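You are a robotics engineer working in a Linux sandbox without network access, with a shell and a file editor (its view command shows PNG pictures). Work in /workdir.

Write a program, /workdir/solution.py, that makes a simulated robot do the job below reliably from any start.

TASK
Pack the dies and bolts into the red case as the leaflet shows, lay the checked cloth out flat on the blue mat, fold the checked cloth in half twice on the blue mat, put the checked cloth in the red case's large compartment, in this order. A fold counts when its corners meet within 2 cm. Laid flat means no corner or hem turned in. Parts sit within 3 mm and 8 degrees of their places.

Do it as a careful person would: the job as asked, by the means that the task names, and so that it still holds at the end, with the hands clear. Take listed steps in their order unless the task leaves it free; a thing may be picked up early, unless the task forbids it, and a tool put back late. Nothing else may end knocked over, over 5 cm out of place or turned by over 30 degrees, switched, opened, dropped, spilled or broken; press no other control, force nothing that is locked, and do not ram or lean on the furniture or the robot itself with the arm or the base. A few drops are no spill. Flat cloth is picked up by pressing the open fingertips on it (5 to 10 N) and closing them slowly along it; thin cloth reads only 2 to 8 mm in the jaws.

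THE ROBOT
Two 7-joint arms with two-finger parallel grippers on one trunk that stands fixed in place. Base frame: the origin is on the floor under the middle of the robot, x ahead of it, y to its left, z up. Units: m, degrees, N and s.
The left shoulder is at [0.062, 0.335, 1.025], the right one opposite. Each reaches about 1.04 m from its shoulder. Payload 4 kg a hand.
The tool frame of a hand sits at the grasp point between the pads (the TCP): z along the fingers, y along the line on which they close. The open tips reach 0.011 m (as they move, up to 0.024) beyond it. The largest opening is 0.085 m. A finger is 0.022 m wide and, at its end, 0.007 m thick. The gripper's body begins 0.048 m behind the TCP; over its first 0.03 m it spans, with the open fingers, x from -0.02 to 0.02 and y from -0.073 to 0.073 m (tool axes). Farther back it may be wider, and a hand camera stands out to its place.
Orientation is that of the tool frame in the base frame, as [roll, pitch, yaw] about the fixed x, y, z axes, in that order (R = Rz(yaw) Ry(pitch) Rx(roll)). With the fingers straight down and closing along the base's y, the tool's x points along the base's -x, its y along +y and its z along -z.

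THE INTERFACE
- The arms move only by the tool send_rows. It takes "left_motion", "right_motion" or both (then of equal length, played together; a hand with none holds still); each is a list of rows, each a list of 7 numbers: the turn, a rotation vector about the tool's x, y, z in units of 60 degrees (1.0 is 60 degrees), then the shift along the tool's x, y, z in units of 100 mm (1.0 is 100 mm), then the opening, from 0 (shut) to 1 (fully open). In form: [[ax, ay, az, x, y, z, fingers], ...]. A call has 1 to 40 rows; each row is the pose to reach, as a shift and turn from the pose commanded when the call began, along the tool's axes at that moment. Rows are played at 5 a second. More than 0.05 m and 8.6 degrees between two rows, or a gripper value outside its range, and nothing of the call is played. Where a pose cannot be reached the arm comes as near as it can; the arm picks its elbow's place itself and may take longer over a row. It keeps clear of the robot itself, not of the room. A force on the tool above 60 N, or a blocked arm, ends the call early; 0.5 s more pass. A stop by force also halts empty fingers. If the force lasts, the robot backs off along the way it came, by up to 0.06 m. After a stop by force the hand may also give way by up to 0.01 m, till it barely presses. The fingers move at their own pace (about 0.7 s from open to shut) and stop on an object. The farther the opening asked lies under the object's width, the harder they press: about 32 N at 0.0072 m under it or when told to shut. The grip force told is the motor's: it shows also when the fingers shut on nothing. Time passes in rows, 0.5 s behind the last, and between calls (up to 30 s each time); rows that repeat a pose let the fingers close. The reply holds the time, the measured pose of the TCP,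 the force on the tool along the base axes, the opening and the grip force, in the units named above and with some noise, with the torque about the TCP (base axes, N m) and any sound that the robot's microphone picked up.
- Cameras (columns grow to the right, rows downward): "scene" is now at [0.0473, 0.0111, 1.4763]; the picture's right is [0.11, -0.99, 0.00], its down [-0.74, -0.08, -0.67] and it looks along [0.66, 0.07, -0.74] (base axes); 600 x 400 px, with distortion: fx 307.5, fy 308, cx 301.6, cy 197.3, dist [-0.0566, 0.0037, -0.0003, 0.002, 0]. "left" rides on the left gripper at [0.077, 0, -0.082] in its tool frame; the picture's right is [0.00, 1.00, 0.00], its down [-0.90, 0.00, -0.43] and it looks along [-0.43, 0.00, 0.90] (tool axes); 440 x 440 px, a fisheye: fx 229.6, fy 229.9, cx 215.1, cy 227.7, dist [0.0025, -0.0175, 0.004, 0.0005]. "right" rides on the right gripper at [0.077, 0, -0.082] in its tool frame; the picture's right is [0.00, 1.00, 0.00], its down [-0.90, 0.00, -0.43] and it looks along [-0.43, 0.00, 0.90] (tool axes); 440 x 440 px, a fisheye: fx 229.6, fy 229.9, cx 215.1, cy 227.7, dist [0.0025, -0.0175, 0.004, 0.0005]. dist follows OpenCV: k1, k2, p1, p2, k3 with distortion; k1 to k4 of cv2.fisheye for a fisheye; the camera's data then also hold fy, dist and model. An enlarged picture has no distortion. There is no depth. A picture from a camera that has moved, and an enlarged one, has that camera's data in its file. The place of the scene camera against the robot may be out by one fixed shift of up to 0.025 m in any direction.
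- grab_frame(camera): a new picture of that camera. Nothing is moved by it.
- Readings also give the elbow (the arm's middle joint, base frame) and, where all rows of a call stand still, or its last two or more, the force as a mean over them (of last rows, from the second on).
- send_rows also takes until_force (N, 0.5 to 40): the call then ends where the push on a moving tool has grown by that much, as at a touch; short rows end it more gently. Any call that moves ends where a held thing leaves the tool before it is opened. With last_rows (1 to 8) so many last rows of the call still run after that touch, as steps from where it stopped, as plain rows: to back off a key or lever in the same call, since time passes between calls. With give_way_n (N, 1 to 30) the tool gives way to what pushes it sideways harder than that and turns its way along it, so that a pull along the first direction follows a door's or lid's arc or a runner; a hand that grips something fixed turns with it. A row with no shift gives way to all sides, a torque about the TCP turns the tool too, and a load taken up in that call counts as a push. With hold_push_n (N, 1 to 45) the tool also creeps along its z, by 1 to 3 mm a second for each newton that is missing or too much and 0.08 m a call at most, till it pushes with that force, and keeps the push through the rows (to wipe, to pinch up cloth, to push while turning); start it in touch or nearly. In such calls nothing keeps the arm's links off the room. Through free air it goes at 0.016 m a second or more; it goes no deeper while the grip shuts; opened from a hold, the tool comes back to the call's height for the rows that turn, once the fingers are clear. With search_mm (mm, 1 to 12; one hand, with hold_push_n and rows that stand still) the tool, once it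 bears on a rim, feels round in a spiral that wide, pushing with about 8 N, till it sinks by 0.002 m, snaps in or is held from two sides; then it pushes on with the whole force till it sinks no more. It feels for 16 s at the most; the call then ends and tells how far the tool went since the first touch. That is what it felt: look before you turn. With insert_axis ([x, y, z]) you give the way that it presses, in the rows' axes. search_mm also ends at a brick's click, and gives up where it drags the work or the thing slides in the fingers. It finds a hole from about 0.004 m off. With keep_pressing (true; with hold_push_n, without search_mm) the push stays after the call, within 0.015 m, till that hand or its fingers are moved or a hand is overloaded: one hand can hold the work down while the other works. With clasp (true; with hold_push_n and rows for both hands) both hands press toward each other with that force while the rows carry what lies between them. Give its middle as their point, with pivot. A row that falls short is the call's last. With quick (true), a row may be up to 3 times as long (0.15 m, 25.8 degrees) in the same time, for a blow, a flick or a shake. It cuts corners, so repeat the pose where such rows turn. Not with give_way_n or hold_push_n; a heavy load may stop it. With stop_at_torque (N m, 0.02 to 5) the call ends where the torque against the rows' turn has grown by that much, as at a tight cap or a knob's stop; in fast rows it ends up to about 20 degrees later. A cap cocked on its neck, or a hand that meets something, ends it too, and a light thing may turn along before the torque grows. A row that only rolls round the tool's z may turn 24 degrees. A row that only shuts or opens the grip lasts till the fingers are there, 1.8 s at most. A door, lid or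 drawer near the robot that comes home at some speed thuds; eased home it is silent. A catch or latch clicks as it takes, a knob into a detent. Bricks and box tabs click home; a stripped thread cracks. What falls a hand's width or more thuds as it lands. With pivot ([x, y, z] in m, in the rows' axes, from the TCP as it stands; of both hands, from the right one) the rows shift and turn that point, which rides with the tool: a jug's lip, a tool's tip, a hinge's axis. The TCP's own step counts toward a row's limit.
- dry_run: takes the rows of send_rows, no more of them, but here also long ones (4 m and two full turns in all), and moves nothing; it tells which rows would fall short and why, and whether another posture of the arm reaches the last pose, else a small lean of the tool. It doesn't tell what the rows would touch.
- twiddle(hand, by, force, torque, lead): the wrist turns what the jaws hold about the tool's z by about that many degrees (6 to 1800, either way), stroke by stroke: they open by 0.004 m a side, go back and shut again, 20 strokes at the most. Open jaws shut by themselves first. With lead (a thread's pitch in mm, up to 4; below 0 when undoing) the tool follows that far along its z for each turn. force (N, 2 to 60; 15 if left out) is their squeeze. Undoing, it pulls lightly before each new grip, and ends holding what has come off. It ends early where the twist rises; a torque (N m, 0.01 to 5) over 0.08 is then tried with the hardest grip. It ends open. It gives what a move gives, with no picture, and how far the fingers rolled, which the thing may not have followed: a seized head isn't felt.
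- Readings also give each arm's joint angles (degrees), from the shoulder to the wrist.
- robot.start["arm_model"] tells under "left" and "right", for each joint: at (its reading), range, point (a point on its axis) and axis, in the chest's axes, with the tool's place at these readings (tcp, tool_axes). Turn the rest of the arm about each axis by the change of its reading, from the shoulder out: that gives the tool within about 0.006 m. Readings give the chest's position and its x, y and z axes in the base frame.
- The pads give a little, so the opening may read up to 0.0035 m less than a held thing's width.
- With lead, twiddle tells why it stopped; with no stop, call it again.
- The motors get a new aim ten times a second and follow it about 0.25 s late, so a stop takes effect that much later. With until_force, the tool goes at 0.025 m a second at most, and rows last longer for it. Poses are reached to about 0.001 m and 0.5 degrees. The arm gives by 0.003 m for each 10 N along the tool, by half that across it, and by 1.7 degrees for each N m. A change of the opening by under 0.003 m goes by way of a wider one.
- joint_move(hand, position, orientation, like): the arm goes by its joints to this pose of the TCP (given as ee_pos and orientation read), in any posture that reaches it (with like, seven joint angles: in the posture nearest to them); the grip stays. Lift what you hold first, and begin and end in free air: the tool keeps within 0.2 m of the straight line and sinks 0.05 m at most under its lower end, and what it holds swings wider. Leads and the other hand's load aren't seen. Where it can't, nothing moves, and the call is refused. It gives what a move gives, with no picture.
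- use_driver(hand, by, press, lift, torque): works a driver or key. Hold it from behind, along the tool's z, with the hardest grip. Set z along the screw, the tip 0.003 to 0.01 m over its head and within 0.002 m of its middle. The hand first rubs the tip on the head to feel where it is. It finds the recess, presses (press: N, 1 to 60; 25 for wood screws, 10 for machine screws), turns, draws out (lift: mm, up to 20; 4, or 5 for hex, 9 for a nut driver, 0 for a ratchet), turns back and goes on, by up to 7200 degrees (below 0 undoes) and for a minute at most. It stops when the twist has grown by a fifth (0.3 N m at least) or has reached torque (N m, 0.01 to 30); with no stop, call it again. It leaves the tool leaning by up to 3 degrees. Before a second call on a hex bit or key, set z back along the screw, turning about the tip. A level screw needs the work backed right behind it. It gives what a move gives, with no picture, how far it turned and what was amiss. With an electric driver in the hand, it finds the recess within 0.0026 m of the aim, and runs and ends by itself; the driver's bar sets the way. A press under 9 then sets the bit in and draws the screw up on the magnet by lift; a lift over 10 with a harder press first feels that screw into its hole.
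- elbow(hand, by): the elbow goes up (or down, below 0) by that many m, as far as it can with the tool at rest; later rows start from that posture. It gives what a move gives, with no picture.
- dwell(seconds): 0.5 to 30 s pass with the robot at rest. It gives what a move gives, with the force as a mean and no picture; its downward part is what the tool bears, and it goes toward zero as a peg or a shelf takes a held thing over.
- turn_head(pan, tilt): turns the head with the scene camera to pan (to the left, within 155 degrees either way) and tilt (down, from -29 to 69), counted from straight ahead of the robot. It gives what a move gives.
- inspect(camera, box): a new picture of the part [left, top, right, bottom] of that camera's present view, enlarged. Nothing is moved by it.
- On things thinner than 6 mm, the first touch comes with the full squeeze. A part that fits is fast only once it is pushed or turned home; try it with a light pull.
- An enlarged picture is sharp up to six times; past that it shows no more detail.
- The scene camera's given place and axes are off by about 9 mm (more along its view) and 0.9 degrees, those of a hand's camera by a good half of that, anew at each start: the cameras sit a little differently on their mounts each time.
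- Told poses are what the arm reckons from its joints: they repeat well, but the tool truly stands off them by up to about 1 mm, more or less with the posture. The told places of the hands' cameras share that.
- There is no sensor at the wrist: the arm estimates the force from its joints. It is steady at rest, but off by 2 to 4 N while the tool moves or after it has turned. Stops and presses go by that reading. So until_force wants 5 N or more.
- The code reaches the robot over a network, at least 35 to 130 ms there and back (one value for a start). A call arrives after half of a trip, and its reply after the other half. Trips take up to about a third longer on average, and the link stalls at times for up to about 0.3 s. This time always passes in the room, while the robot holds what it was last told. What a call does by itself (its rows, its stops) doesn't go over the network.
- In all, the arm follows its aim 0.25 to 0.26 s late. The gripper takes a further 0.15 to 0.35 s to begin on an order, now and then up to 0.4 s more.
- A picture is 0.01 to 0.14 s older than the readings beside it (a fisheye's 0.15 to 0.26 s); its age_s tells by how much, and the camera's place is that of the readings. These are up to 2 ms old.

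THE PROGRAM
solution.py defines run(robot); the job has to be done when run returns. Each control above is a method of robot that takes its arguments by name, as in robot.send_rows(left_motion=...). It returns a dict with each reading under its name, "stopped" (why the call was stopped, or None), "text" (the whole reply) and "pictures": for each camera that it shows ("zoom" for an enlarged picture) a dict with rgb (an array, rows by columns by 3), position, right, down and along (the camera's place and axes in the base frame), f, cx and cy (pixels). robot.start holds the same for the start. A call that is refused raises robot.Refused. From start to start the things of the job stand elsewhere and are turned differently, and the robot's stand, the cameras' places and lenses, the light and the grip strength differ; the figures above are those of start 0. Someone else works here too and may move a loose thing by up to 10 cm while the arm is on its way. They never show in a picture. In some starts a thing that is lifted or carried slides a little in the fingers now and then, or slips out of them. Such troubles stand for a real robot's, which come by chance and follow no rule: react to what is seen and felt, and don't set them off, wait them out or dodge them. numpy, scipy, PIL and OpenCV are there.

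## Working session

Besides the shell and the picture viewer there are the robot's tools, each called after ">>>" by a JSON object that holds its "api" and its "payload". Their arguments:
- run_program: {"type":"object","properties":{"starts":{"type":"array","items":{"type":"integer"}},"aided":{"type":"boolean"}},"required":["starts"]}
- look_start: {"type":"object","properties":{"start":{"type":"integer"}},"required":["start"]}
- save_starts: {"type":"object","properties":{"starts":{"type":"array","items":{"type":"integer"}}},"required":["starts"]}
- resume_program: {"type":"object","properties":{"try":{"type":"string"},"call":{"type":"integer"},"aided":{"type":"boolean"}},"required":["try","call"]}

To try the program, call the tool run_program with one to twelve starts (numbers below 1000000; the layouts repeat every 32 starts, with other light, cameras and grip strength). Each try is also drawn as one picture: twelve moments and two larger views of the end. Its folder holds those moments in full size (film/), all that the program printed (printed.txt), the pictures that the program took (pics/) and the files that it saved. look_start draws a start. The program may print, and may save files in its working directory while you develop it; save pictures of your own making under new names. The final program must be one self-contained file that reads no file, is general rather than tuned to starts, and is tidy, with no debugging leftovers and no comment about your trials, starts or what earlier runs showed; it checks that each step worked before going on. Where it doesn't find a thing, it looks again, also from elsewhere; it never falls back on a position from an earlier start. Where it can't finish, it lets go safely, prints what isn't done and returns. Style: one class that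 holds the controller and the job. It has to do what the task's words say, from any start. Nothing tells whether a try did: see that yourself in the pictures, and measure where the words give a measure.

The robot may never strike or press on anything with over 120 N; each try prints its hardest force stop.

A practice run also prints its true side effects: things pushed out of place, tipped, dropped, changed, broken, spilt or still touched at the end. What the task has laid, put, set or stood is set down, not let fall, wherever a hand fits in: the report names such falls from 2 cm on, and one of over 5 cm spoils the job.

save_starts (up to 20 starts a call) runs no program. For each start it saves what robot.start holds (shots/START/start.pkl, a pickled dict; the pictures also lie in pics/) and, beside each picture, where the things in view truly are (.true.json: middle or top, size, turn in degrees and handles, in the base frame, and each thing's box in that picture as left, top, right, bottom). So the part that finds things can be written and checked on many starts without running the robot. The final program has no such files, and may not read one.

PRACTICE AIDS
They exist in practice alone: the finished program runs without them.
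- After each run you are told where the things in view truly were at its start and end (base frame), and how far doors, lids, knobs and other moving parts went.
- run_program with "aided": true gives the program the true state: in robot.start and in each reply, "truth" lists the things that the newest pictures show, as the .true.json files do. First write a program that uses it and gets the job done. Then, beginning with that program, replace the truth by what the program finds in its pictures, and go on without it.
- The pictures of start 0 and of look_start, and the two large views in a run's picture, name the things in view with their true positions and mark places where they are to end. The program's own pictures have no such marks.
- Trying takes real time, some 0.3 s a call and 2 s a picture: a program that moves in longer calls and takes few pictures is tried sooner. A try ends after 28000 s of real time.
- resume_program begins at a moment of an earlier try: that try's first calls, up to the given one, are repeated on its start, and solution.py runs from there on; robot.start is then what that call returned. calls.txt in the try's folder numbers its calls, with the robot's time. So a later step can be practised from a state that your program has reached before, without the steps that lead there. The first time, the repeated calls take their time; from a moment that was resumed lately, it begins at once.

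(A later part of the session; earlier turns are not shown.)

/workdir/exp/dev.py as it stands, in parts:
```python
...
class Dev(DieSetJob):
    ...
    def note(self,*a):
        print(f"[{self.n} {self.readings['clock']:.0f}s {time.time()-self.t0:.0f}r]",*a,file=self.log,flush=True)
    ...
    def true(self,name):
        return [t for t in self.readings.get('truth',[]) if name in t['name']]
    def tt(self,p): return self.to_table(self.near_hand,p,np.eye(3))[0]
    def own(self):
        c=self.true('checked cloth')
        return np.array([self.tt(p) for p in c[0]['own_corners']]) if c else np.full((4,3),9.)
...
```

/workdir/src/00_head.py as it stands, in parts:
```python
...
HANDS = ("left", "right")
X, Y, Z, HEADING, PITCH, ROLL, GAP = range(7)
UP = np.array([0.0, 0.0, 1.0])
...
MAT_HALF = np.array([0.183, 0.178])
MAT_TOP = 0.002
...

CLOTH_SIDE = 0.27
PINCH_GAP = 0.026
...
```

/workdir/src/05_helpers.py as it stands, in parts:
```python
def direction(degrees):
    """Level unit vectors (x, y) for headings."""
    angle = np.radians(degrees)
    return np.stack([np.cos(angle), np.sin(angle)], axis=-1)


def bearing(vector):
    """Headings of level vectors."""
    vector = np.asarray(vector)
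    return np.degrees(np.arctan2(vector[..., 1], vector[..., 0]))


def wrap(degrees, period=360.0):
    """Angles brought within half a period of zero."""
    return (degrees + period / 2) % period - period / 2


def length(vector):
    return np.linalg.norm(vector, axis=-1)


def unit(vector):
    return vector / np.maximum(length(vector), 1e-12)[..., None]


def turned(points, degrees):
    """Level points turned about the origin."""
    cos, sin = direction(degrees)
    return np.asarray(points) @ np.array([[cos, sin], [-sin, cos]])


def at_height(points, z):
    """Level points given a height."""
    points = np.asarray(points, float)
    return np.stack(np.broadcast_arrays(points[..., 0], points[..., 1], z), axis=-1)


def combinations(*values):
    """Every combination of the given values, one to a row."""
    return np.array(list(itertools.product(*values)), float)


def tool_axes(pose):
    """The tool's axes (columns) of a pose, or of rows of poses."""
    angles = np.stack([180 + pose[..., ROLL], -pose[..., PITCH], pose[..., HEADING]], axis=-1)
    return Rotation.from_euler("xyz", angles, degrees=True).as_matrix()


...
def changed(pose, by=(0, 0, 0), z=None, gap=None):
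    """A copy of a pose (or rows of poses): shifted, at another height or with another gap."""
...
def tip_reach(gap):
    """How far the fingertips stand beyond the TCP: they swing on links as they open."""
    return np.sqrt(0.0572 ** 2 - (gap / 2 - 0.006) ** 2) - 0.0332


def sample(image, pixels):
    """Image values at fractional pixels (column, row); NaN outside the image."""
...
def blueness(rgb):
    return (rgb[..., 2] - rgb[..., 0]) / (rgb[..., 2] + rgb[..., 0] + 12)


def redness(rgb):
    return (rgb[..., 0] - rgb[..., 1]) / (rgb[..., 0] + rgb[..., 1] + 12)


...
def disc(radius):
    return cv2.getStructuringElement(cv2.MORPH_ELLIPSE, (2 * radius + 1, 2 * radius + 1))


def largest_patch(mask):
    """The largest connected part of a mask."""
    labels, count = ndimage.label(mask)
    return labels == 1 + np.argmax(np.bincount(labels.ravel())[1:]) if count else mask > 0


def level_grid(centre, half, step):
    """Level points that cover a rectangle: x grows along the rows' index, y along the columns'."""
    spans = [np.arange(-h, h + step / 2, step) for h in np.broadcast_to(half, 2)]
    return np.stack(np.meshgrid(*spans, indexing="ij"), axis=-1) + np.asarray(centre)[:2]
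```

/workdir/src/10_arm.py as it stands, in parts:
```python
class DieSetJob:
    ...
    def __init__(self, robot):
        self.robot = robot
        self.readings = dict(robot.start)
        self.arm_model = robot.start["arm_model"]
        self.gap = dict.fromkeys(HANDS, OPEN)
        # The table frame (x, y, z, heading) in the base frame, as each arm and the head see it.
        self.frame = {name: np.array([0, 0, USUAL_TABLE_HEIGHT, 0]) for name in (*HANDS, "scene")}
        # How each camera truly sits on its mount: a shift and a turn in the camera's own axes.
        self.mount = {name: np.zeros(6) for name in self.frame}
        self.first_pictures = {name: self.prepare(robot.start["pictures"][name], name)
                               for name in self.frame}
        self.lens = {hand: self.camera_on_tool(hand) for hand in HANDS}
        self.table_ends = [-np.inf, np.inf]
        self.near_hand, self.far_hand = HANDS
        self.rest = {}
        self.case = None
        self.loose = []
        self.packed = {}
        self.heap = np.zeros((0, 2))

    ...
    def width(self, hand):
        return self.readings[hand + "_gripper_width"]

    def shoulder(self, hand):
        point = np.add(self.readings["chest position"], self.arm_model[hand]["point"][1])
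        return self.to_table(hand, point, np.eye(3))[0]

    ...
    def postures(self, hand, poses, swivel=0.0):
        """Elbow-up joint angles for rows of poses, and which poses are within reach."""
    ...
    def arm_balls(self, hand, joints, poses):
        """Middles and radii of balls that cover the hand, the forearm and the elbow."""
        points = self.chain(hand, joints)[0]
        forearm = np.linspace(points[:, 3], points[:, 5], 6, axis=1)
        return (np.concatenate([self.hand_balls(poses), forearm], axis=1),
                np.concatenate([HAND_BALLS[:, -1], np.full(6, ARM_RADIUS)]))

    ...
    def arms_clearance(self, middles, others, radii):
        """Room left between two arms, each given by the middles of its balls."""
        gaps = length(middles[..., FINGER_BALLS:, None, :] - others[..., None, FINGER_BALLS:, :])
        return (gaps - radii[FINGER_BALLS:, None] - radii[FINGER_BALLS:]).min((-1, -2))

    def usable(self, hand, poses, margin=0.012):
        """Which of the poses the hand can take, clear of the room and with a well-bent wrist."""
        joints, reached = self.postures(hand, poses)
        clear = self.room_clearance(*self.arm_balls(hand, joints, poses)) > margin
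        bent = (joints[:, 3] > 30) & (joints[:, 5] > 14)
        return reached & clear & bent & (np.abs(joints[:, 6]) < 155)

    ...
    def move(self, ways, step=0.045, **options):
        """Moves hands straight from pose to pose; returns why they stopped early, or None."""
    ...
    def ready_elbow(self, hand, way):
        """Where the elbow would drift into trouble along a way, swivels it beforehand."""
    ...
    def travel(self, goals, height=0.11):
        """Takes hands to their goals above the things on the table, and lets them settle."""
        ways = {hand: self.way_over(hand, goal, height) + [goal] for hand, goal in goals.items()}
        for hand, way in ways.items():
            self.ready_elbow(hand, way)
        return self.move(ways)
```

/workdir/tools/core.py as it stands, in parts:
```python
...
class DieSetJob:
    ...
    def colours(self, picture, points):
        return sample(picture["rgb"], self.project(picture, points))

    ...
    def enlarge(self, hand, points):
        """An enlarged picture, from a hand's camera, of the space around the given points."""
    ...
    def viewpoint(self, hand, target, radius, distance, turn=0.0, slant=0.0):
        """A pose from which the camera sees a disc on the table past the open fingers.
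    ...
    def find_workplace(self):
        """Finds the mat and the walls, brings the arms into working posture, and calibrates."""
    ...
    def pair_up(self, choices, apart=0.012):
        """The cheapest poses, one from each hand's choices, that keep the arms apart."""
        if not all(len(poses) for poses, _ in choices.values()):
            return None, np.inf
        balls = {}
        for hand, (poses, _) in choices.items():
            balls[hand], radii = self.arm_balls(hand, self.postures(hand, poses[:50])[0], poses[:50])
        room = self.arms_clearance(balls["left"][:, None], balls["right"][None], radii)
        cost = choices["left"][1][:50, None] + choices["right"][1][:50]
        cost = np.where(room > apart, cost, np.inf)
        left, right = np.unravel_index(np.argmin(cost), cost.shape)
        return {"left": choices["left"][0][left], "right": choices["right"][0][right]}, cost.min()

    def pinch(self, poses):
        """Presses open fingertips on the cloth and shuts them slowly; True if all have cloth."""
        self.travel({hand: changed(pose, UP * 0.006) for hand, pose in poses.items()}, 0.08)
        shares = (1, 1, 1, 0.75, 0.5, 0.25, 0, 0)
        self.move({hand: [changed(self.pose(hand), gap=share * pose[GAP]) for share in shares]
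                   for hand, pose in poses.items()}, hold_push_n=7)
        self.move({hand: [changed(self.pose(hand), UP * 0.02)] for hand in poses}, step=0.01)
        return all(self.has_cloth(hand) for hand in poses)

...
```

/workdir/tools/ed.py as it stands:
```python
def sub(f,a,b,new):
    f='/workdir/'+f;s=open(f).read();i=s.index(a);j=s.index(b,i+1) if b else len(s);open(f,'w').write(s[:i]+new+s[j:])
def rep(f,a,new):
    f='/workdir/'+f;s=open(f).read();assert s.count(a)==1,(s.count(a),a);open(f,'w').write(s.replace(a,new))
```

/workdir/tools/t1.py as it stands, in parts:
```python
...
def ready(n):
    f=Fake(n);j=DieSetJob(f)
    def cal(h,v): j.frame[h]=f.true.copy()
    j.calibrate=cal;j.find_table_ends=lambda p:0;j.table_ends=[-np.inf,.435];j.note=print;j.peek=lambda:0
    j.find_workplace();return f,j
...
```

View /workdir/view/a.png

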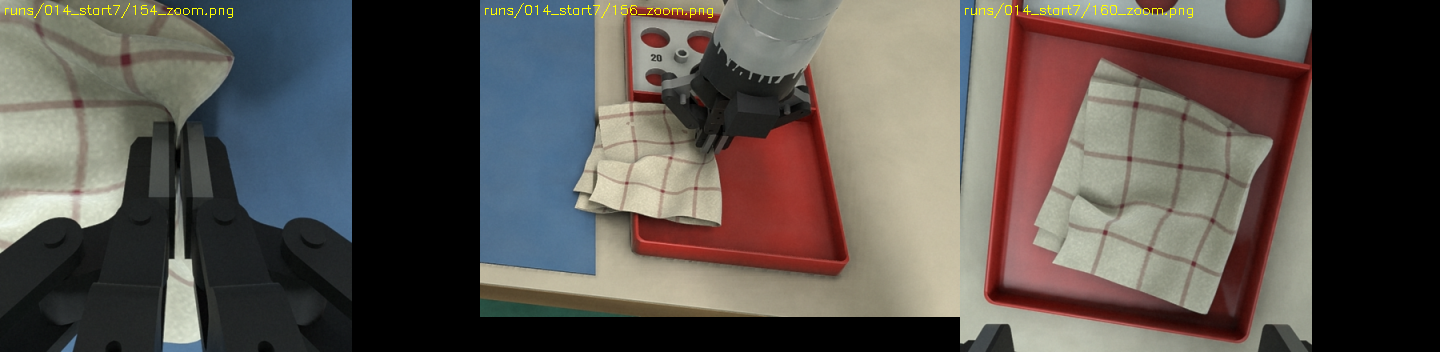

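View /workdir/view/b.png

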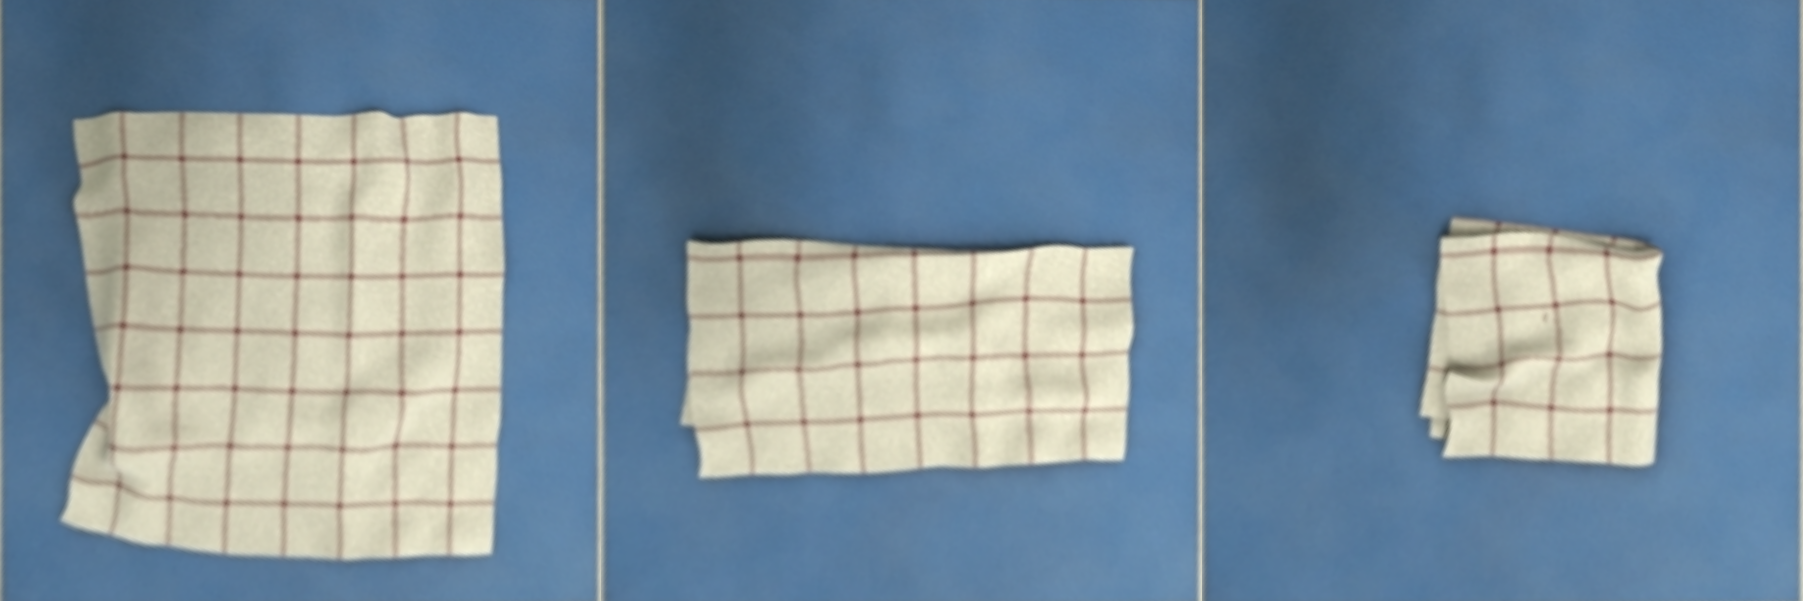

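```bash
cd /workdir && python3 - <<'EOF'
import sys; sys.path.insert(0,'tools')
from ed import *
sub('src/00_head.py','CLOTH_SIDE =',None,'''CLOTH_SIDE = 0.267
PINCH_GAP = 0.03
MAP_STEP = 0.001
MAP_HALF = MAT_HALF - 0.004

# A tip of the cloth's outline: where it is, the heading into the cloth, the angle between
# its sides, and whether it is one of the cloth's own corners.
Tip = namedtuple("Tip", "point inward angle corner")
# The cloth as seen on the mat: maps of how deep a spot lies within it and of its red
# lines, its outline (anticlockwise), its area and its tips.
Cloth = namedtuple("Cloth", "depth lines outline area tips")
''')
open('src/05_helpers.py','a').write('''

def on_map(image, points):
    """The values of a map of the mat at level points; zero off the mat."""
    return np.nan_to_num(sample(image, ((points + MAP_HALF) / MAP_STEP)[..., ::-1]))


def touching(points, headings, pitches, rolls, gap):
    """Rows of poses in which the lowest edge of the fingertips is at the points."""
    poses = np.column_stack(np.broadcast_arrays(0, 0, 0, headings, pitches, rolls, gap))
    axes = tool_axes(poses)
    heel = -0.01 * np.clip(poses[:, PITCH, None] / 10, -1, 1)
    poses[:, :3] = points - axes[:, :, 2] * tip_reach(gap) - axes[:, :, 0] * heel
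    return poses


def fingertips(pose):
    """Where the lowest edge of the fingertips is in a pose."""
    return pose[:3] - touching(np.zeros(3), *pose[HEADING:])[0, :3]

''')
s=open('src/05_helpers.py').read().replace('\n\n\n\ndef on_map','\n\n\ndef on_map'); open('src/05_helpers.py','w').write(s)
EOF
cat > src/40_cloth.py <<'EOF'
    # ------------------------------------------------------------------ seeing the cloth

    def look_at_cloth(self):
        """Looks down on the mat and makes out the cloth on it; None if it is not there."""
        hand, other, middle = self.near_hand, self.far_hand, np.zeros(2)
        square_on = -self.outward(hand, middle)
        self.travel({hand: self.viewpoint(hand, middle, 0.17, 0.36, square_on),
                     other: self.rest[other]})
        return self.cloth_in(self.enlarge(hand, at_height(level_grid(middle, MAT_HALF, 0.01), 0)))

    def red_lines(self, rgb):
        """How much thin red lines stand out in a map's colours."""
        red = cv2.GaussianBlur(np.nan_to_num(np.maximum(redness(rgb), 0)), (0, 0), 0.8)
        return cv2.morphologyEx(red, cv2.MORPH_TOPHAT, disc(5))

    def cloth_in(self, picture):
        ground = level_grid((0, 0), MAP_HALF, MAP_STEP)
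        rgb = self.colours(picture, at_height(ground, 0.004))
        blue = cv2.GaussianBlur(blueness(rgb), (0, 0), 0.8)
        if (blue <= 0.1).sum() < 2000:
            return None
        level = 0.35 * np.median(blue[blue > 0.19]) + 0.65 * np.median(blue[blue <= 0.1])
        mask = cv2.morphologyEx((blue < level).astype(np.uint8), cv2.MORPH_OPEN, disc(1))
        mask = ndimage.binary_fill_holes(largest_patch(mask)).astype(np.uint8)
        contour = cv2.findContours(mask, cv2.RETR_EXTERNAL, cv2.CHAIN_APPROX_NONE)[0][0][:, 0]
        outline = ground[contour[:, 1], contour[:, 0]]
        area = cv2.contourArea(outline.astype(np.float32), oriented=True)
        outline = ndimage.gaussian_filter1d(outline[::1 if area > 0 else -1], 1.2, 0, mode="wrap")
        depth = ndimage.distance_transform_edt(np.pad(mask, 1), MAP_STEP)[1:-1, 1:-1]
        cloth = Cloth(depth.astype(np.float32), self.red_lines(rgb), outline, abs(area), [])
        return cloth._replace(tips=self.tips_of(cloth))

    def tips_of(self, cloth):
        """The places where the outline turns sharply."""
        outline = cloth.outline
        ahead = bearing(np.roll(outline, -14, axis=0) - outline)
        turn = wrap(ahead - bearing(outline - np.roll(outline, 14, axis=0)))
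        tips = []
        peaks = (turn > 30) & (turn >= ndimage.maximum_filter1d(turn, 29, mode="wrap"))
        for index in np.flatnonzero(peaks):
            near = np.roll(outline, -index, axis=0)
            if any(length(tip.point - near[0]) < 0.01 for tip in tips):
                continue
            first, last = bearing(near[22] - near[4]), bearing(near[-22] - near[-4])
            angle = (last - first) % 360
            tip = Tip(near[0], first + angle / 2, angle, False)
            tips.append(tip._replace(corner=self.is_corner(cloth, tip)))
        return tips

    def four_corners(self, cloth):
        """The points of the outline that reach farthest into its bounding rectangle's corners."""
        angle = cv2.minAreaRect(cloth.outline.astype(np.float32))[2]
        diagonals = direction(wrap(angle, 90) + np.array([45, 135, 225, 315]))
        return cloth.outline[np.argmax(diagonals @ cloth.outline.T, axis=1)]

    def flaw(self, cloth):
        """How far the outline falls short of the whole cloth's square, at its worst."""
        corners = self.four_corners(cloth)
        sides = np.roll(corners, -1, axis=0) - corners
        inside = ((cloth.outline[:, None] - corners) * turned(unit(sides), 90)).sum(-1).min(1)
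        return max(inside.max(), CLOTH_SIDE - length(sides).min(),
                   CLOTH_SIDE - cloth.area / CLOTH_SIDE)

    # ------------------------------------------------------------------ holding the cloth

    def cheapest(self, hand, poses, costs, count=40):
        """The cheapest usable ones of rows of poses, with their costs."""
        found = []
        for batch in np.array_split(np.argsort(costs), len(costs) // 150 + 1):
            found.extend(batch[self.usable(hand, poses[batch])])
            if len(found) >= count:
                break
        found = np.array(found[:3 * count], int)
        return poses[found], costs[found]

    def pinch_choices(self, hand, spots, headings, costs, gap=PINCH_GAP):
        """Poses for a pinch, given a spot and a cost for each of some headings.

        The fingers always lean a little: their edges take the cloth along, flat ends slide."""
        index, pitches = combinations(range(len(headings)), np.arange(12, 66, 6)).astype(int).T
        spots = np.broadcast_to(spots, (len(headings), 2))[index]
        poses = touching(at_height(spots, MAT_TOP), headings[index], pitches, 0, gap)
        wound = np.abs(wrap(headings[index] - self.outward(hand, spots)))
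        return self.cheapest(hand, poses, costs[index] + 0.8 * pitches + 0.1 * wound)

    def tip_choices(self, hand, cloth, point, heading, gap):
        """Poses for a pinch as near to a point as leaves both fingertips on the cloth."""
        headings = heading + np.arange(-180, 180, 15.0)
        near = level_grid(point, 0.05, 0.002).reshape(-1, 2)
        ahead, aside = direction(headings)[:, None], direction(headings + 90)[:, None]
        depth = np.min([on_map(cloth.depth, near + offset) for offset in (
            aside * (gap / 2 + 0.003), -aside * (gap / 2 + 0.003), ahead * 0.008)], axis=0)
        off = length(near - point) + 10 * np.maximum(gap / 4 - depth, 0)
        costs = 0.4 * np.abs(wrap(headings - heading, 180)) + 1000 * off.min(1)
        return self.pinch_choices(hand, near[off.argmin(1)], headings, costs, gap)

    def hold_choices(self, hand, point, heading, pitch):
        """Poses that hold the cloth at a point, the less turned from the given angles the better."""
        turns, pitches, rolls = combinations(np.arange(-120, 121, 15), np.arange(0, 66, 12),
                                             np.arange(-48, 49, 12)).T
        poses = touching(point, heading + turns, pitches, rolls, 0)
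        poses[:, Z] += 0.008 * np.abs(np.sin(np.radians(rolls)))
        costs = np.abs(turns) + 0.5 * np.abs(pitches - pitch) + 0.1 * pitches + 0.8 * np.abs(rolls)
        return self.cheapest(hand, poses, costs)

    def pair_up(self, choices):
        """The cheapest poses, one from each hand's choices, that keep the arms apart."""
        if not all(len(poses) for poses, _ in choices.values()):
            return None, np.inf
        if len(choices) == 1:
            return {hand: poses[0] for hand, (poses, _) in choices.items()}, 0.0
        balls = {}
        for hand, (poses, _) in choices.items():
            balls[hand], radii = self.arm_balls(hand, self.postures(hand, poses)[0], poses)
        cost = choices["left"][1][:, None] + choices["right"][1]
        for batch in np.array_split(np.argsort(cost, axis=None), cost.size // 300 + 1):
            left, right = np.unravel_index(batch, cost.shape)
            apart = self.arms_clearance(balls["left"][left], balls["right"][right], radii) > 0.012
            if apart.any():
                left, right = left[apart][0], right[apart][0]
                poses = choices["left"][0][left], choices["right"][0][right]
                return dict(zip(HANDS, poses)), cost[left, right]
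        return None, np.inf

    def has_cloth(self, hand):
        return self.gap[hand] == 0 and self.width(hand) > 0.0009

    def pinch(self, poses, toward=None):
        """Presses open fingertips on the cloth and shuts them slowly; True if all have cloth.

        A fingertip on the side of the given point stays where it is, so as not to pull there."""
        hover = {hand: changed(pose, -tool_axes(pose)[:, 2] * 0.005) for hand, pose in poses.items()}
        self.travel(hover, 0.09)
        ways = {}
        for hand, pose in hover.items():
            closing = direction(pose[HEADING] + 90)
            share = 0 if toward is None else closing @ unit(toward - fingertips(pose)[:2])
            gaps = pose[GAP] * np.array([1, 1, 1, 1, 1, 0.8, 0.6, 0.4, 0.2, 0, 0])
            ways[hand] = [changed(pose, at_height(closing * share * (pose[GAP] - late) / 2, 0), gap=gap)
                          for late, gap in zip(gaps, gaps[1:])]
        self.move(ways, hold_push_n=8)
        self.move({hand: [changed(self.pose(hand), UP * 0.012)] * 2 for hand in poses})
        return all(self.has_cloth(hand) for hand in poses)

    def let_go(self, hands, gap=PINCH_GAP):
        poses = {hand: changed(self.pose(hand), gap=gap) for hand in hands}
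        self.move({hand: [pose, pose, changed(pose, UP * 0.015), changed(pose, UP * 0.05)]
                   for hand, pose in poses.items()})

    def plan_carry(self, poses, stations, turn=0.0):
        """Ways on which hands take the cloth through stations (a point for each hand), and a cost."""
        ways, worst = {hand: [] for hand in poses}, 0.0
        for station in stations:
            chosen, cost = self.pair_up({
                hand: self.hold_choices(hand, point, pose[HEADING] + turn, min(pose[PITCH], 24))
                for (hand, pose), point in zip(poses.items(), station)})
            if chosen is None:
                return None, np.inf
            worst = max(worst, cost)
            for hand, pose in chosen.items():
                ways[hand].append(pose)
        return ways, worst

    def carry(self, poses, stations, turn=0.0, step=0.03):
        """Takes the cloth, pinched in the given poses, through stations; True if it stays held."""
        ways, _ = self.plan_carry(poses, stations, turn)
        if ways is None:
            raise RuntimeError("the arms cannot carry the cloth that way")
        for hand, way in ways.items():
            self.ready_elbow(hand, way)
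        if self.move(ways, step) and any(self.has_cloth(hand) for hand in poses):
            self.move({hand: way[-1:] for hand, way in ways.items()}, step)
        return all(self.has_cloth(hand) for hand in poses)

    def abreast(self, middles, across, span):
        """Stations for both hands on either side of the middles, the left one toward `across`."""
        half = at_height(direction(across) * span / 2, 0)
        return [(middle + half, middle - half) for middle in middles]

    def trailing(self, end, heading, hang, drag):
        """Points through which a hanging cloth is laid down, drawn straight on the way."""
        profile = [(hang + drag, hang + 0.045), (hang + drag - 0.02, hang - 0.005),
                   (drag + 0.01, 0.025), (0, 0.006)]
        return [at_height(end - back * direction(heading), z) for back, z in profile]

    def strain(self, stations):
        """A cost for how far out, and how far across each other, stations take the arms."""
        shoulders = np.array([self.shoulder(hand)[:2] for hand in HANDS])
        points = np.array(stations)[..., :2]
        crossed = np.abs(wrap(bearing(points[:, 0] - points[:, 1]) - bearing(shoulders[0] - shoulders[1])))
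        out = np.maximum(length(points - shoulders).max(0) - 0.7, 0)
        return 1000 * (out ** 2).sum() if crossed.max() < 110 and out.max() < 0.26 else np.inf

    # ------------------------------------------------------------------ spreading the cloth

    def trail_out(self, spot):
        """Lifts the cloth by one spot and trails it out across the mat: a corner comes last."""
        hand = min(HANDS, key=lambda h: length(self.shoulder(h)[:2] - spot / 2))
        headings = self.outward(hand, spot) + np.arange(-90, 91, 15.0)
        poses, _ = self.pair_up({hand: self.pinch_choices(hand, spot, headings, 0 * headings, 0.04)})
        if poses is None:
            raise RuntimeError("the cloth is out of reach")
        if self.pinch(poses):
            heading = 180 + 45 * np.sign(self.shoulder(hand)[Y])
            points = self.trailing(0.13 * direction(heading), heading, 0.28, 0.06)
            self.carry(poses, [[point] for point in (at_height(0.8 * spot, 0.25), *points)],
                       wrap(self.outward(hand, np.zeros(2)) - poses[hand][HEADING]), 0.035)
        self.let_go([hand])

    def hem_ends(self, cloth, tip):
        """The far ends of the two nearly straight stretches of outline that meet at a tip."""
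        start = np.argmin(length(cloth.outline - tip.point))
        for sense in (1, -1):
            run = np.roll(cloth.outline, -start, axis=0)[::sense][4:230]
            bend = np.abs(wrap(bearing(run[10:] - run[:-10]) - bearing(run[10:] - tip.point)))
            yield run[np.argmax(np.append(bend, 99) > 30)]

    def pairs_to_lift(self, cloth):
        """Pairs of points to lift the cloth by, with the odds that they lie on one hem."""
        pairs = []
        for first, second in itertools.combinations(cloth.tips, 2):
            chord = second.point - first.point
            slants = wrap(np.array([first.inward - bearing(chord), bearing(-chord) - second.inward]))
            askew = min(np.abs(wrap(slants - side)).max() for side in (45, -45))
            odds = (0.1, 0.3, 1.0)[first.corner + second.corner] * np.interp(askew, (15, 45), (1, 0.5))
            odds *= np.interp(length(chord), (0.07, 0.1, 0.25, 0.275, 0.3), (0, 0.8, 1, 1, 0.05))
            pairs.append((odds, np.array([first.point, second.point])))
        for tip in cloth.tips:
            for end in self.hem_ends(cloth, tip) if tip.corner else ():
                odds = np.interp(length(end - tip.point), (0.09, 0.12, 0.2), (0, 0.45, 0.7))
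                pairs.append((odds, np.array([tip.point, end])))
        for points in self.lifted_by[-1:]:
            pairs = [(odds * (0.3 if odds < 0.8 and length(pair[:, None] - points).min(1).max() < 0.06
                              else 1), pair) for odds, pair in pairs]
        return sorted((pair for pair in pairs if pair[0] > 0.12), key=lambda pair: -pair[0])

    def plan_spread(self, cloth, points, gap):
        """How to lift the cloth by two points, the left hand's first, and which way to lay it.

        It is laid toward the side that the held hem faces, or that hem would end turned over."""
        chord = bearing(points[0] - points[1])
        facing = np.sign((points.mean(0) - cloth.outline.mean(0)) @ direction(chord + 90))
        options = []
        for across in (0, 90, 180):
            heading = across + 90 * facing
            end = 0.12 * direction(heading) - (0.025 * (across != 90), 0)
            middles = self.trailing(end, heading, 0.235, 0.06)
            cost = self.strain(self.abreast(middles, across, 0.22)) + 0.3 * abs(wrap(across - chord))
            options.append((cost + self.strain([points]), across, middles))
        cost, across, middles = min(options, key=lambda option: option[0])
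        if np.isinf(cost):
            return cost, None, across, middles
        poses, awkward = self.pair_up({
            hand: self.tip_choices(hand, cloth, point, heading, gap)
            for hand, point, heading in zip(HANDS, points, (chord + 180, chord))})
        return cost + awkward, poses, across, middles

    def span(self):
        return length(fingertips(self.pose("left")) - fingertips(self.pose("right")))

    def draw_taut(self, across):
        """Moves the hands apart till the cloth pulls, or as far as one hem could reach."""
        outward = at_height(direction(across), 0) * max(CLOTH_SIDE - self.span(), 0.002) / 2
        self.move({hand: [changed(self.pose(hand), sign * outward)]
                   for hand, sign in zip(HANDS, (1, -1))}, 0.004, until_force=5)

    def spread_once(self, cloth, gap):
        """Lifts the cloth in both hands and lays it down again; False if a pinch missed."""
        plans = [(odds, *self.plan_spread(cloth, points, gap))
                 for odds, pair in self.pairs_to_lift(cloth)[:5] for points in (pair, pair[::-1])]
        plans = [plan for plan in plans if np.isfinite(plan[1])]
        if not plans:
            self.trail_out(self.spot_by_edge(cloth))
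            return True
        odds, cost, poses, across, middles = max(plans, key=lambda plan: plan[0] - plan[1] / 600)
        self.note("PAIR", odds, cost, across, [fingertips(p)[:2] for p in poses.values()], [p[3:5] for p in poses.values()])
        caught = self.pinch(poses, np.mean([fingertips(pose)[:2] for pose in poses.values()], axis=0))
        if caught:
            left, right = (fingertips(self.pose(hand)) for hand in HANDS)
            turn = wrap(across - bearing(left - right))
            lift = [at_height((left + right) / 4, 0.2), at_height(middles[0] / 2, 0.29)]
            span = min(self.span() - 0.005, 0.22)
            if self.carry(poses, self.abreast(lift, across, span), turn, 0.035):
                self.draw_taut(across)
            self.note("SPAN", self.span(), [self.width(h) for h in HANDS])
            stations = self.abreast(middles, across, self.span() - 0.008)
            self.carry(poses, stations, turn)
            self.lifted_by.append(np.array(stations[-1])[:, :2])
        self.let_go(HANDS)
        return caught

    def spot_by_edge(self, cloth):
        """Some spot of the cloth, near its outline, that has room for both fingertips."""
        ground = level_grid((0, 0), MAP_HALF, MAP_STEP)
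        spots = ground[np.abs(cloth.depth - min(0.026, cloth.depth.max())) < 0.002]
        return spots[self.chance.integers(len(spots))]

    def spread_cloth(self):
        """Lays the cloth out flat on the mat and returns it as seen."""
        gap = PINCH_GAP
        for attempt in range(self.SPREADS):
            cloth = self.look_at_cloth()
            if cloth is None or cloth.area < 0.014:
                self.trail_out(self.find_heap())
            elif self.flaw(cloth) < 0.014:
                return cloth
            else:
                gap = PINCH_GAP if self.spread_once(cloth, gap) else min(gap + 0.005, 0.045)
        raise RuntimeError("the cloth does not come to lie flat")

    # ------------------------------------------------------------------ folding and stowing

    def fold(self, creases, middle, headings, gap):
        """Pinches the cloth at both ends of a crease, lifts it so that its halves hang side by
        side, and lays it down around a given middle.  Picks the handiest crease and heading."""
        plans = []
        for points in (*creases, *(crease[::-1] for crease in creases)):
            chord, span = bearing(points[0] - points[1]), length(points[0] - points[1]) - 0.003
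            for heading, side in itertools.product(headings, (90, -90)):
                turn = wrap(heading + side - chord)
                middles = self.trailing(middle + 0.05 * direction(heading), heading, 0.12, 0.05)
                stations = self.abreast(middles, heading + side, span)
                if abs(turn) < 120 and np.isfinite(self.strain([at_height(points, 0), *stations])):
                    poses, awkward = self.pair_up({
                        hand: self.pinch_choices(hand, point, inward + np.array([0, 180.0]), np.array([0, 10]), gap)
                        for hand, point, inward in zip(HANDS, points, (chord + 180, chord))})
                    if poses:
                        cost = awkward + 0.3 * abs(turn) + self.plan_carry(poses, stations, turn)[1]
                        plans.append((cost, poses, stations, turn))
        if not plans:
            raise RuntimeError("the arms cannot reach the crease")
        cost, poses, stations, turn = min(plans, key=lambda plan: plan[0])
        self.note("FOLD", cost, turn, [fingertips(p)[:2] for p in poses.values()], [p[3:5] for p in poses.values()], stations[-1])
        held = self.pinch(poses)
        if held:
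            left, right = (fingertips(pose) for pose in poses.values())
            chord, span = bearing(left - right), length(left - right) - 0.003
            for share in np.linspace(0, 1, int(abs(turn) / 25) + 2)[:-1]:
                above = at_height((left + right) / 2 * (1 - share) + np.mean(stations[0], axis=0) * share, 0.165)
                self.carry(poses, self.abreast([above], chord + share * turn, span), share * turn)
            self.peek()
            held = self.carry(poses, stations, turn, 0.025)
        self.let_go(HANDS)
        return held

    def creases_of(self, cloth):
        """The two lines that halve the cloth, the longer first, each by points near its ends."""
        corners = self.four_corners(cloth)
        middles = (corners + np.roll(corners, -1, axis=0)) / 2
        creases = []
        for first, last in (middles[::2], middles[1::2]):
            line = first + np.linspace(-0.1, 1.1, 300)[:, None] * (last - first)
            creases.append(line[on_map(cloth.depth, line) > 0.011][[0, -1]])
        return sorted(creases, key=lambda crease: -length(crease[0] - crease[1]))

EOF
sed -i 's/        self.heap = np.zeros((0, 2))/&\n        self.lifted_by = []\n        self.chance = np.random.default_rng(0)/' src/10_arm.py
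cat > exp/e10.py <<'EOF'
class E(Dev):
    SPREADS=8
    def is_corner(self,c,t): return bool(length(self.own()[:,:2]-t.point).min()<.010 and t.angle<125)
    def peek(self,*a):
        super().peek(*a); self.note('HANG',[self.width(h) for h in HANDS],self.own().round(3).tolist())
    def flaw(self,c):
        f=super().flaw(c); self.note('flaw',round(f,4)); return f
    def find_heap(self): return self.tt(self.true('checked cloth')[0]['centre'])[:2]
    def clear_mat(self,T):
        P=[self.tt(t['centre']) for t in T if 'die' in t['name'] and 'case' not in t['name']]
        for i,c in enumerate(P):
            if c[1]<.205:
                h='left'; G=level_grid((-.125,.30),(.055,.06),.01).reshape(-1,2)
                d=G[np.argmax(length(G[:,None]-np.array(P)[:,:2]).min(1))]; P[i]=np.array([*d,c[2]])
                for pt in range(0,70,5):
                    g=np.array([*c+UP*.015,0,pt,0,.06]); g[0]-=.012*np.sin(np.radians(pt)); g[2]-=.012*(1-np.cos(np.radians(pt))); e=changed(g,P[i]-c)
                    if self.usable(h,np.array([g,e])).all(): break
                self.travel({h:g}); self.move({h:[changed(g,gap=0)]*2+[changed(g,UP*.06,gap=0),changed(e,UP*.06,gap=0),changed(e,gap=0),changed(e,gap=0),e,e]})
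def run(robot):
    s=E(robot); T=robot.start['truth']; v=int(robot.start['pictures']['scene']['f']*10)
    try:
        s.find_workplace(); s.travel({s.near_hand:s.rest[s.near_hand]}) if s.near_hand=='right' else 0; s.clear_mat(T); s.readings['truth']=T
        if s.near_hand=='right': s.travel({'left':s.rest['left']})
        s.trail_out(s.find_heap())
        c=s.spread_cloth(); g=(.024,.032)[v%2]; s.note('VAR',g)
        s.fold(s.creases_of(c),np.array([-.06,0]),(0,180),g); c=s.look_at_cloth()
        s.fold(s.creases_of(c)[1:],np.array([-.06,-.05]),(-90,),.04); c=s.look_at_cloth()
    except Exception: s.note(traceback.format_exc()); print('EXC')
EOF
python3 tools/build.py exp/dev.py exp/e10.py; cat tools/fake.py tools/t1.py
```

```text
"""kinematics-only stand-in for the robot, to check plans offline"""
from common import *
from core import *
import time
np.set_printoptions(precision=4,suppress=True,linewidth=200)
class Fake:
    class Refused(Exception): pass
    def __init__(s,n):
        s.start=start(n); s.k=DieSetJob(s); s.r=dict(s.start); s.n=n
        m=[t for t in truth(n) if t['name']=='blue mat'][0]
        s.true=np.array([*m['top'][:2],.74,m['yaw']+90])
        for f in s.k.frame.values(): f[:]=s.true
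        s.k.table_ends=[-9,.443]; s.k.readings=s.r; s.worst=1;s.worst2=1; s.t=0; s.swings=0; s.short=0
    def setq(s,h,q,gap=None):
        k=s.k;_,_,p,A=k.chain(h,q[None]);T=Rotation.from_euler('z',s.true[3],degrees=True).as_matrix()
        s.r[h+'_joint angles']=q.tolist();s.r[h+'_ee_pos']=(T@p[0]+s.true[:3]).tolist();s.r[h+'_orientation']=Rotation.from_matrix(T@A[0]).as_euler('xyz',degrees=True).tolist()
        if gap is not None:k.gap[h]=gap;s.r[h+'_gripper_width']=max(gap,.002)
        b,r=k.arm_balls(h,q[None],k.pose(h)[None]);o=k.other(h)
        s.worst=min(s.worst,k.room_clearance(b,r)[0]);s.worst2=min(s.worst2,k.arms_clearance(b,k.arm_balls(o,k.joints(o)[None],k.pose(o)[None])[0],r)[0])
    def joint_move(s,hand,position,orientation,like):
        s.t+=np.abs(s.k.joints(hand)-like).max()/20+.8;s.swings+=1
        for q in np.linspace(s.k.joints(hand),like,20): s.setq(hand,q)
        return dict(s.r,stopped=None)
    def send_rows(s,left_motion=None,right_motion=None,**kw):
        M={h:np.array(m) for h,m in(('left',left_motion),('right',right_motion)) if m}
        P={h:s.k.pose(h) for h in M};s.t+=.6
        for h,m in M.items():
            mm=np.vstack([np.zeros(7),m]);R=Rotation.from_rotvec(mm[:,:3]*60,degrees=True)
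            lim=3 if kw.get('quick') else 1
            assert length(np.diff(mm[:,3:6],axis=0)).max()<=.5*lim and np.degrees((R[:-1].inv()*R[1:]).magnitude()).max()<=8.6*lim
        for i in range(len(next(iter(M.values())))):
            dt=.2
            for h,m in M.items():
                A=tool_axes(P[h]);e=Rotation.from_matrix(A@Rotation.from_rotvec(m[i,:3]*60,degrees=True).as_matrix()).as_euler('xyz',degrees=True)
                q,ok=s.k.follow(h,s.k.joints(h)[None],np.array([[*(P[h][:3]+A@m[i,3:6]*.1),e[2],-e[1],e[0]-180,0]]),5)
                s.short+=not ok[0]
                dt=max(dt,np.abs(q[0]-s.k.joints(h)).max()/35);s.setq(h,q[0],m[i,6]*OPEN)
            s.t+=dt
        return dict(s.r,stopped=None)
    def grab_frame(s,camera): return dict(pictures=s.start['pictures'])
if __name__=='__main__':
  for n in range(32):
    f=Fake(n);j=DieSetJob(f);t=time.time()
    P=list(j.first_pictures.values());ok=j.find_mat(P);j.find_table_ends(P);e=j.frame['left']-f.true;ends=np.array(j.table_ends)
    def cal(h,v): j.frame[h]=f.true.copy()
    j.calibrate=cal;ft=j.find_table_ends;j.find_table_ends=lambda p:ft(p) if len(p)==3 else 0
    vp=j.viewpoint
    def vv(*a):
        p=vp(*a)
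        if n in(0,1,3):print('   ',a[0],p)
        return p
    j.viewpoint=vv
    j.find_workplace()
    print(n,ok,e,ends,'room %.3f arms %.3f t %.0f swings %d short %d cpu %.1f'%(f.worst,f.worst2,f.t,f.swings,f.short,time.time()-t),[j.rest[h][[0,1,3]] for h in HANDS] if n in(0,1,3,5,24) else '')
from fake import *
def ready(n):
    f=Fake(n);j=DieSetJob(f)
    def cal(h,v): j.frame[h]=f.true.copy()
    j.calibrate=cal;j.find_table_ends=lambda p:0;j.table_ends=[-np.inf,.435];j.note=print;j.peek=lambda:0
    j.find_workplace();return f,j
if __name__=='__main__':
    f,j=ready(0);t=time.time()
    def rep(): print('room %.3f arms %.3f t %.0f swings %d short %d cpu %.1f'%(f.worst,f.worst2,f.t,f.swings,f.short,time.time()-t))
    h='left'
    for c,turn,sl in(((-.05,.31),0,10),((-.05,.1),0,10),((-.05,.31),45,35),((.14,.28),0,10)):
        c=np.array(c);j.take_turn(h,j.viewpoint(h,c,.15,.3,turn,sl));print(j.pose(h));rep()
    j.pinch({h:j.pinch_choices(h,np.array([.06,.3,0]),0)[0][0]});j.trail(h,-135);rep()
    j.travel({h: j.viewpoint(h, np.zeros(2), 0.17, 0.36), 'right': j.rest['right']});print(j.pose(h));rep()
    cost,poses,pair=j.plan_pair([Tip(np.array([.13,.13]),-135,90,1),Tip(np.array([-.13,-.13]),45,90,1)],90);print(cost,poses)
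    j.pinch(poses);rep();j.lay_out(pair,90);rep()
```

```bash
cd /workdir/tools && cat > t2.py <<'EOF'
from t1 import *
import sys,traceback
def synth(j,poly):
    def col(p,pts):
        im=np.zeros(pts.shape[:2]+(3,),np.uint8);im[:]=(70,110,160)
        cv2.fillPoly(im,[(((np.array(poly)+MAP_HALF)/MAP_STEP)[:,::-1]).round().astype(np.int32)],(200,190,160));return im.astype(np.float32)
    j.colours=col; j.is_corner=lambda c,t:abs(t.angle-90)<15
    return j.cloth_in(None)
def rect(x0,x1,y0,y1): return [(x0,y0),(x1,y0),(x1,y1),(x0,y1)]
if __name__=='__main__':
 for n in map(int,sys.argv[1:]):
    f,j=ready(n);t=time.time();print('=====',n); j.note=lambda *a:print('   ',*[np.round(x,2).tolist() if not isinstance(x,str) else x for x in a])
    def rep(w):
        global t
        j.travel({j.near_hand: j.viewpoint(j.near_hand, np.zeros(2), 0.17, 0.36,-j.outward(j.near_hand,np.zeros(2))), j.far_hand: j.rest[j.far_hand]})
        print(w,'room %.3f arms %.3f t %.0f swings %d short %d cpu %.1f'%(f.worst,f.worst2,f.t,f.swings,f.short,time.time()-t));t=time.time();f.worst=f.worst2=1;f.t=f.swings=f.short=0
    j.draw_taut=lambda a:0
    rep('start')
    for w,fn in (('trail',lambda:j.trail_out(np.array([.15,.28]))),
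      ('spread1',lambda:j.spread_once(synth(j,[(-.15,-.13),(0.02,-.1),(.05,.01),(-.02,.05),(-.15,-.04)]),.03)),
      ('spread2',lambda:j.spread_once(synth(j,rect(-.16,.1,-.13,.13)),.03)),
      ('fold1',lambda:j.fold(j.creases_of(synth(j,rect(-.16,.1,-.13,.13))),np.array([-.06,0]),(0,180),.03)),
      ('fold2',lambda:j.fold(j.creases_of(synth(j,rect(-.125,.005,-.13,.13)))[1:],np.array([-.06,-.05]),(-90,),.04))):
        try: fn()
        except RuntimeError as e: print('!!',e)
        rep(w)
EOF
python3 t2.py 0 1 3 2>&1 | cut -c1-200
```

```text
===== 0
start room 0.048 arms 0.157 t 47 swings 2 short 0 cpu 0.1
trail room 0.052 arms 0.308 t 16 swings 0 short 0 cpu 0.4
Traceback (most recent call last):
  File "/workdir/tools/t2.py", line 24, in <module>
    try: fn()
         ~~^^
  File "/workdir/tools/t2.py", line 20, in <lambda>
    ('spread1',lambda:j.spread_once(synth(j,[(-.15,-.13),(0.02,-.1),(.05,.01),(-.02,.05),(-.15,-.04)]),.03)),
                      ~~~~~~~~~~~~~^^^^^^^^^^^^^^^^^^^^^^^^^^^^^^^^^^^^^^^^^^^^^^^^^^^^^^^^^^^^^^^^^^^^^^^^
  File "/workdir/tools/core.py", line 875, in spread_once
    for odds, pair in self.pairs_to_lift(cloth)[:5] for points in (pair, pair[::-1])]
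                      ~~~~~~~~~~~~~~~~~~^^^^^^^
  File "/workdir/tools/core.py", line 830, in pairs_to_lift
    odds = (0.1, 0.3, 1.0)[first.corner + second.corner] * np.interp(askew, (15, 45), (1, 0.5))
           ~~~~~~~~~~~~~~~^^^^^^^^^^^^^^^^^^^^^^^^^^^^^^
TypeError: tuple indices must be integers or slices, not numpy.bool
```

```bash
cd /workdir/tools && sed -i 's/lambda c,t:abs(t.angle-90)<15/lambda c,t:bool(abs(t.angle-90)<15)/' t2.py && python3 t2.py 0 1 3 2>&1 | cut -c1-200
```

```text
===== 0
start room 0.048 arms 0.157 t 47 swings 2 short 0 cpu 0.1
trail room 0.052 arms 0.308 t 16 swings 0 short 0 cpu 0.5
    PAIR 0.7 109.19 0 [[0.03, 0.01], [-0.13, -0.1]] [[34.99, 12.0], [34.99, 12.0]]
    SPAN 0.19 [0.0, 0.0]
spread1 room 0.041 arms -0.006 t 19 swings 0 short 0 cpu 1.3
    PAIR 1.0 113.52 0 [[0.09, 0.1], [-0.15, 0.1]] [[0.0, 12.0], [0.0, 24.0]]
    SPAN 0.22 [0.0, 0.0]
spread2 room 0.052 arms -0.029 t 21 swings 0 short 0 cpu 1.5
    FOLD 35.71 0.0 [[-0.03, 0.12], [-0.03, -0.12]] [[270.0, 12.0], [90.0, 12.0]] [[-0.01, 0.12, 0.01], [-0.01, -0.12, 0.01]]
fold1 room 0.053 arms 0.046 t 20 swings 0 short 0 cpu 1.9
!! the arms cannot reach the crease
fold2 room 0.235 arms 0.386 t 1 swings 0 short 0 cpu 0.1
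===== 1
start room 0.074 arms 0.137 t 46 swings 2 short 0 cpu 0.1
trail room 0.046 arms 0.385 t 16 swings 0 short 0 cpu 0.4
    PAIR 0.7 133.56 0 [[0.03, 0.01], [-0.13, -0.1]] [[34.99, 12.0], [34.99, 18.0]]
    SPAN 0.19 [0.0, 0.0]
spread1 room 0.052 arms 0.041 t 20 swings 0 short 0 cpu 1.4
    PAIR 1.0 113.73 0 [[0.08, -0.11], [-0.15, -0.11]] [[0.0, 12.0], [0.0, 12.0]]
    SPAN 0.22 [0.0, 0.0]
spread2 room 0.052 arms 0.072 t 19 swings 0 short 0 cpu 1.4
    FOLD 99.36 90.0 [[0.09, -0.0], [-0.15, -0.0]] [[360.0, 12.0], [0.0, 18.0]] [[-0.01, 0.12, 0.01], [-0.01, -0.12, 0.01]]
fold1 room 0.032 arms 0.071 t 24 swings 0 short 0 cpu 1.5
    FOLD 73.33 0.15 [[-0.01, -0.0], [-0.11, -0.0]] [[359.85, 12.0], [-0.15, 42.0]] [[-0.01, -0.1, 0.01], [-0.11, -0.1, 0.01]]
fold2 room 0.044 arms 0.020 t 18 swings 0 short 0 cpu 1.3
===== 3
start room 0.078 arms 0.209 t 49 swings 2 short 0 cpu 0.1
trail room 0.049 arms 0.272 t 18 swings 0 short 0 cpu 0.4
    PAIR 0.7 133.57 180 [[-0.14, -0.1], [0.03, 0.01]] [[4.99, 24.0], [-325.01, 12.0]]
    SPAN 0.19 [0.0, 0.0]
spread1 room 0.048 arms 0.046 t 20 swings 0 short 0 cpu 1.3
    PAIR 1.0 101.02 180 [[-0.15, 0.1], [0.09, 0.1]] [[360.0, 12.0], [0.0, 12.0]]
    SPAN 0.22 [0.0, 0.0]
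spread2 room 0.053 arms 0.006 t 19 swings 0 short 0 cpu 1.3
    FOLD 99.54 -90.0 [[-0.15, -0.0], [0.09, -0.0]] [[360.0, 18.0], [360.0, 12.0]] [[-0.01, 0.12, 0.01], [-0.01, -0.12, 0.01]]
fold1 room 0.032 arms 0.050 t 23 swings 0 short 0 cpu 1.9
!! the arms cannot reach the crease
fold2 room 0.078 arms 0.347 t 1 swings 0 short 0 cpu 0.1
```

```bash
cd /workdir/tools && cat > t3.py <<'EOF'
from t2 import *
f,j=ready(0)
cr=j.creases_of(synth(j,rect(-.125,.005,-.13,.13)))[1]; print(cr)
for pts in (cr,cr[::-1]):
    ch={h:j.pinch_choices(h,p,np.array([0,180.]),np.array([0,0]),.04) for h,p in zip(HANDS,pts)}
    print({h:c[0][:,3:5].tolist() for h,c in ch.items()})
    B={h:j.arm_balls(h,j.postures(h,c[0])[0],c[0]) for h,c in ch.items()}
    print(j.arms_clearance(B['left'][0][:3,None],B['right'][0][None],B['left'][1]))
P=touching(np.array([-.11,0,0]),0,np.arange(12,66,6),0,.04); print(j.postures('right',P))
EOF
python3 t3.py
```

```text
[[-0.1146 -0.    ]
 [-0.0051 -0.0003]]
{'left': [[0.0, 12.0], [0.0, 18.0]], 'right': [[0.0, 12.0], [0.0, 18.0], [0.0, 24.0], [0.0, 30.0], [0.0, 36.0]]}
[[-0.0483 -0.0727 -0.0873 -0.0957 -0.086 ]
 [-0.0279 -0.0445 -0.0713 -0.0916 -0.1071]]
{'left': [[0.0, 12.0], [0.0, 18.0], [0.0, 24.0], [0.0, 30.0]], 'right': [[0.0, 12.0], [0.0, 18.0], [0.0, 24.0], [180.0, 12.0], [0.0, 30.0]]}
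[[-0.0474 -0.0279 -0.014  -0.1111 -0.0033]
 [-0.0727 -0.0428 -0.0301 -0.0838 -0.0211]
 [-0.0909 -0.0706 -0.0442 -0.0749 -0.0387]]
(array([[  42.0758,   57.3755,    4.9459,   68.6475,    4.9269,   44.9237,  -42.9645],
       [  46.3548,   55.3017,    8.683 ,   75.8328,    8.2859,   36.0115,  -48.3857],
       [  51.6842,   54.2819,   13.7274,   82.1632,   12.326 ,   27.6706,  -55.3619],
       [  58.3583,   54.5921,   20.6302,   87.7144,   16.4493,   19.8628,  -63.6291],
       [  66.2134,   56.6442,   29.266 ,   92.4882,   20.1701,   12.5999,  -72.8988],
       [  74.5527,   60.7741,   38.7937,   96.434 ,   23.46  ,    6.0465,  -83.1632],
       [  82.5639,   67.0351,   48.2252,   99.4881,   24.1193,    0.4994,  -92.1201],
       [  89.4436,   74.7954,   56.3044,  101.5847,   24.2913,   -3.4476, -101.3388],
       [  95.0223,   83.2014,   62.5772,  102.6947,   22.2788,   -5.3476, -108.5086]]), array([ True,  True,  True,  True,  True,  True,  True,  True,  True]))
```

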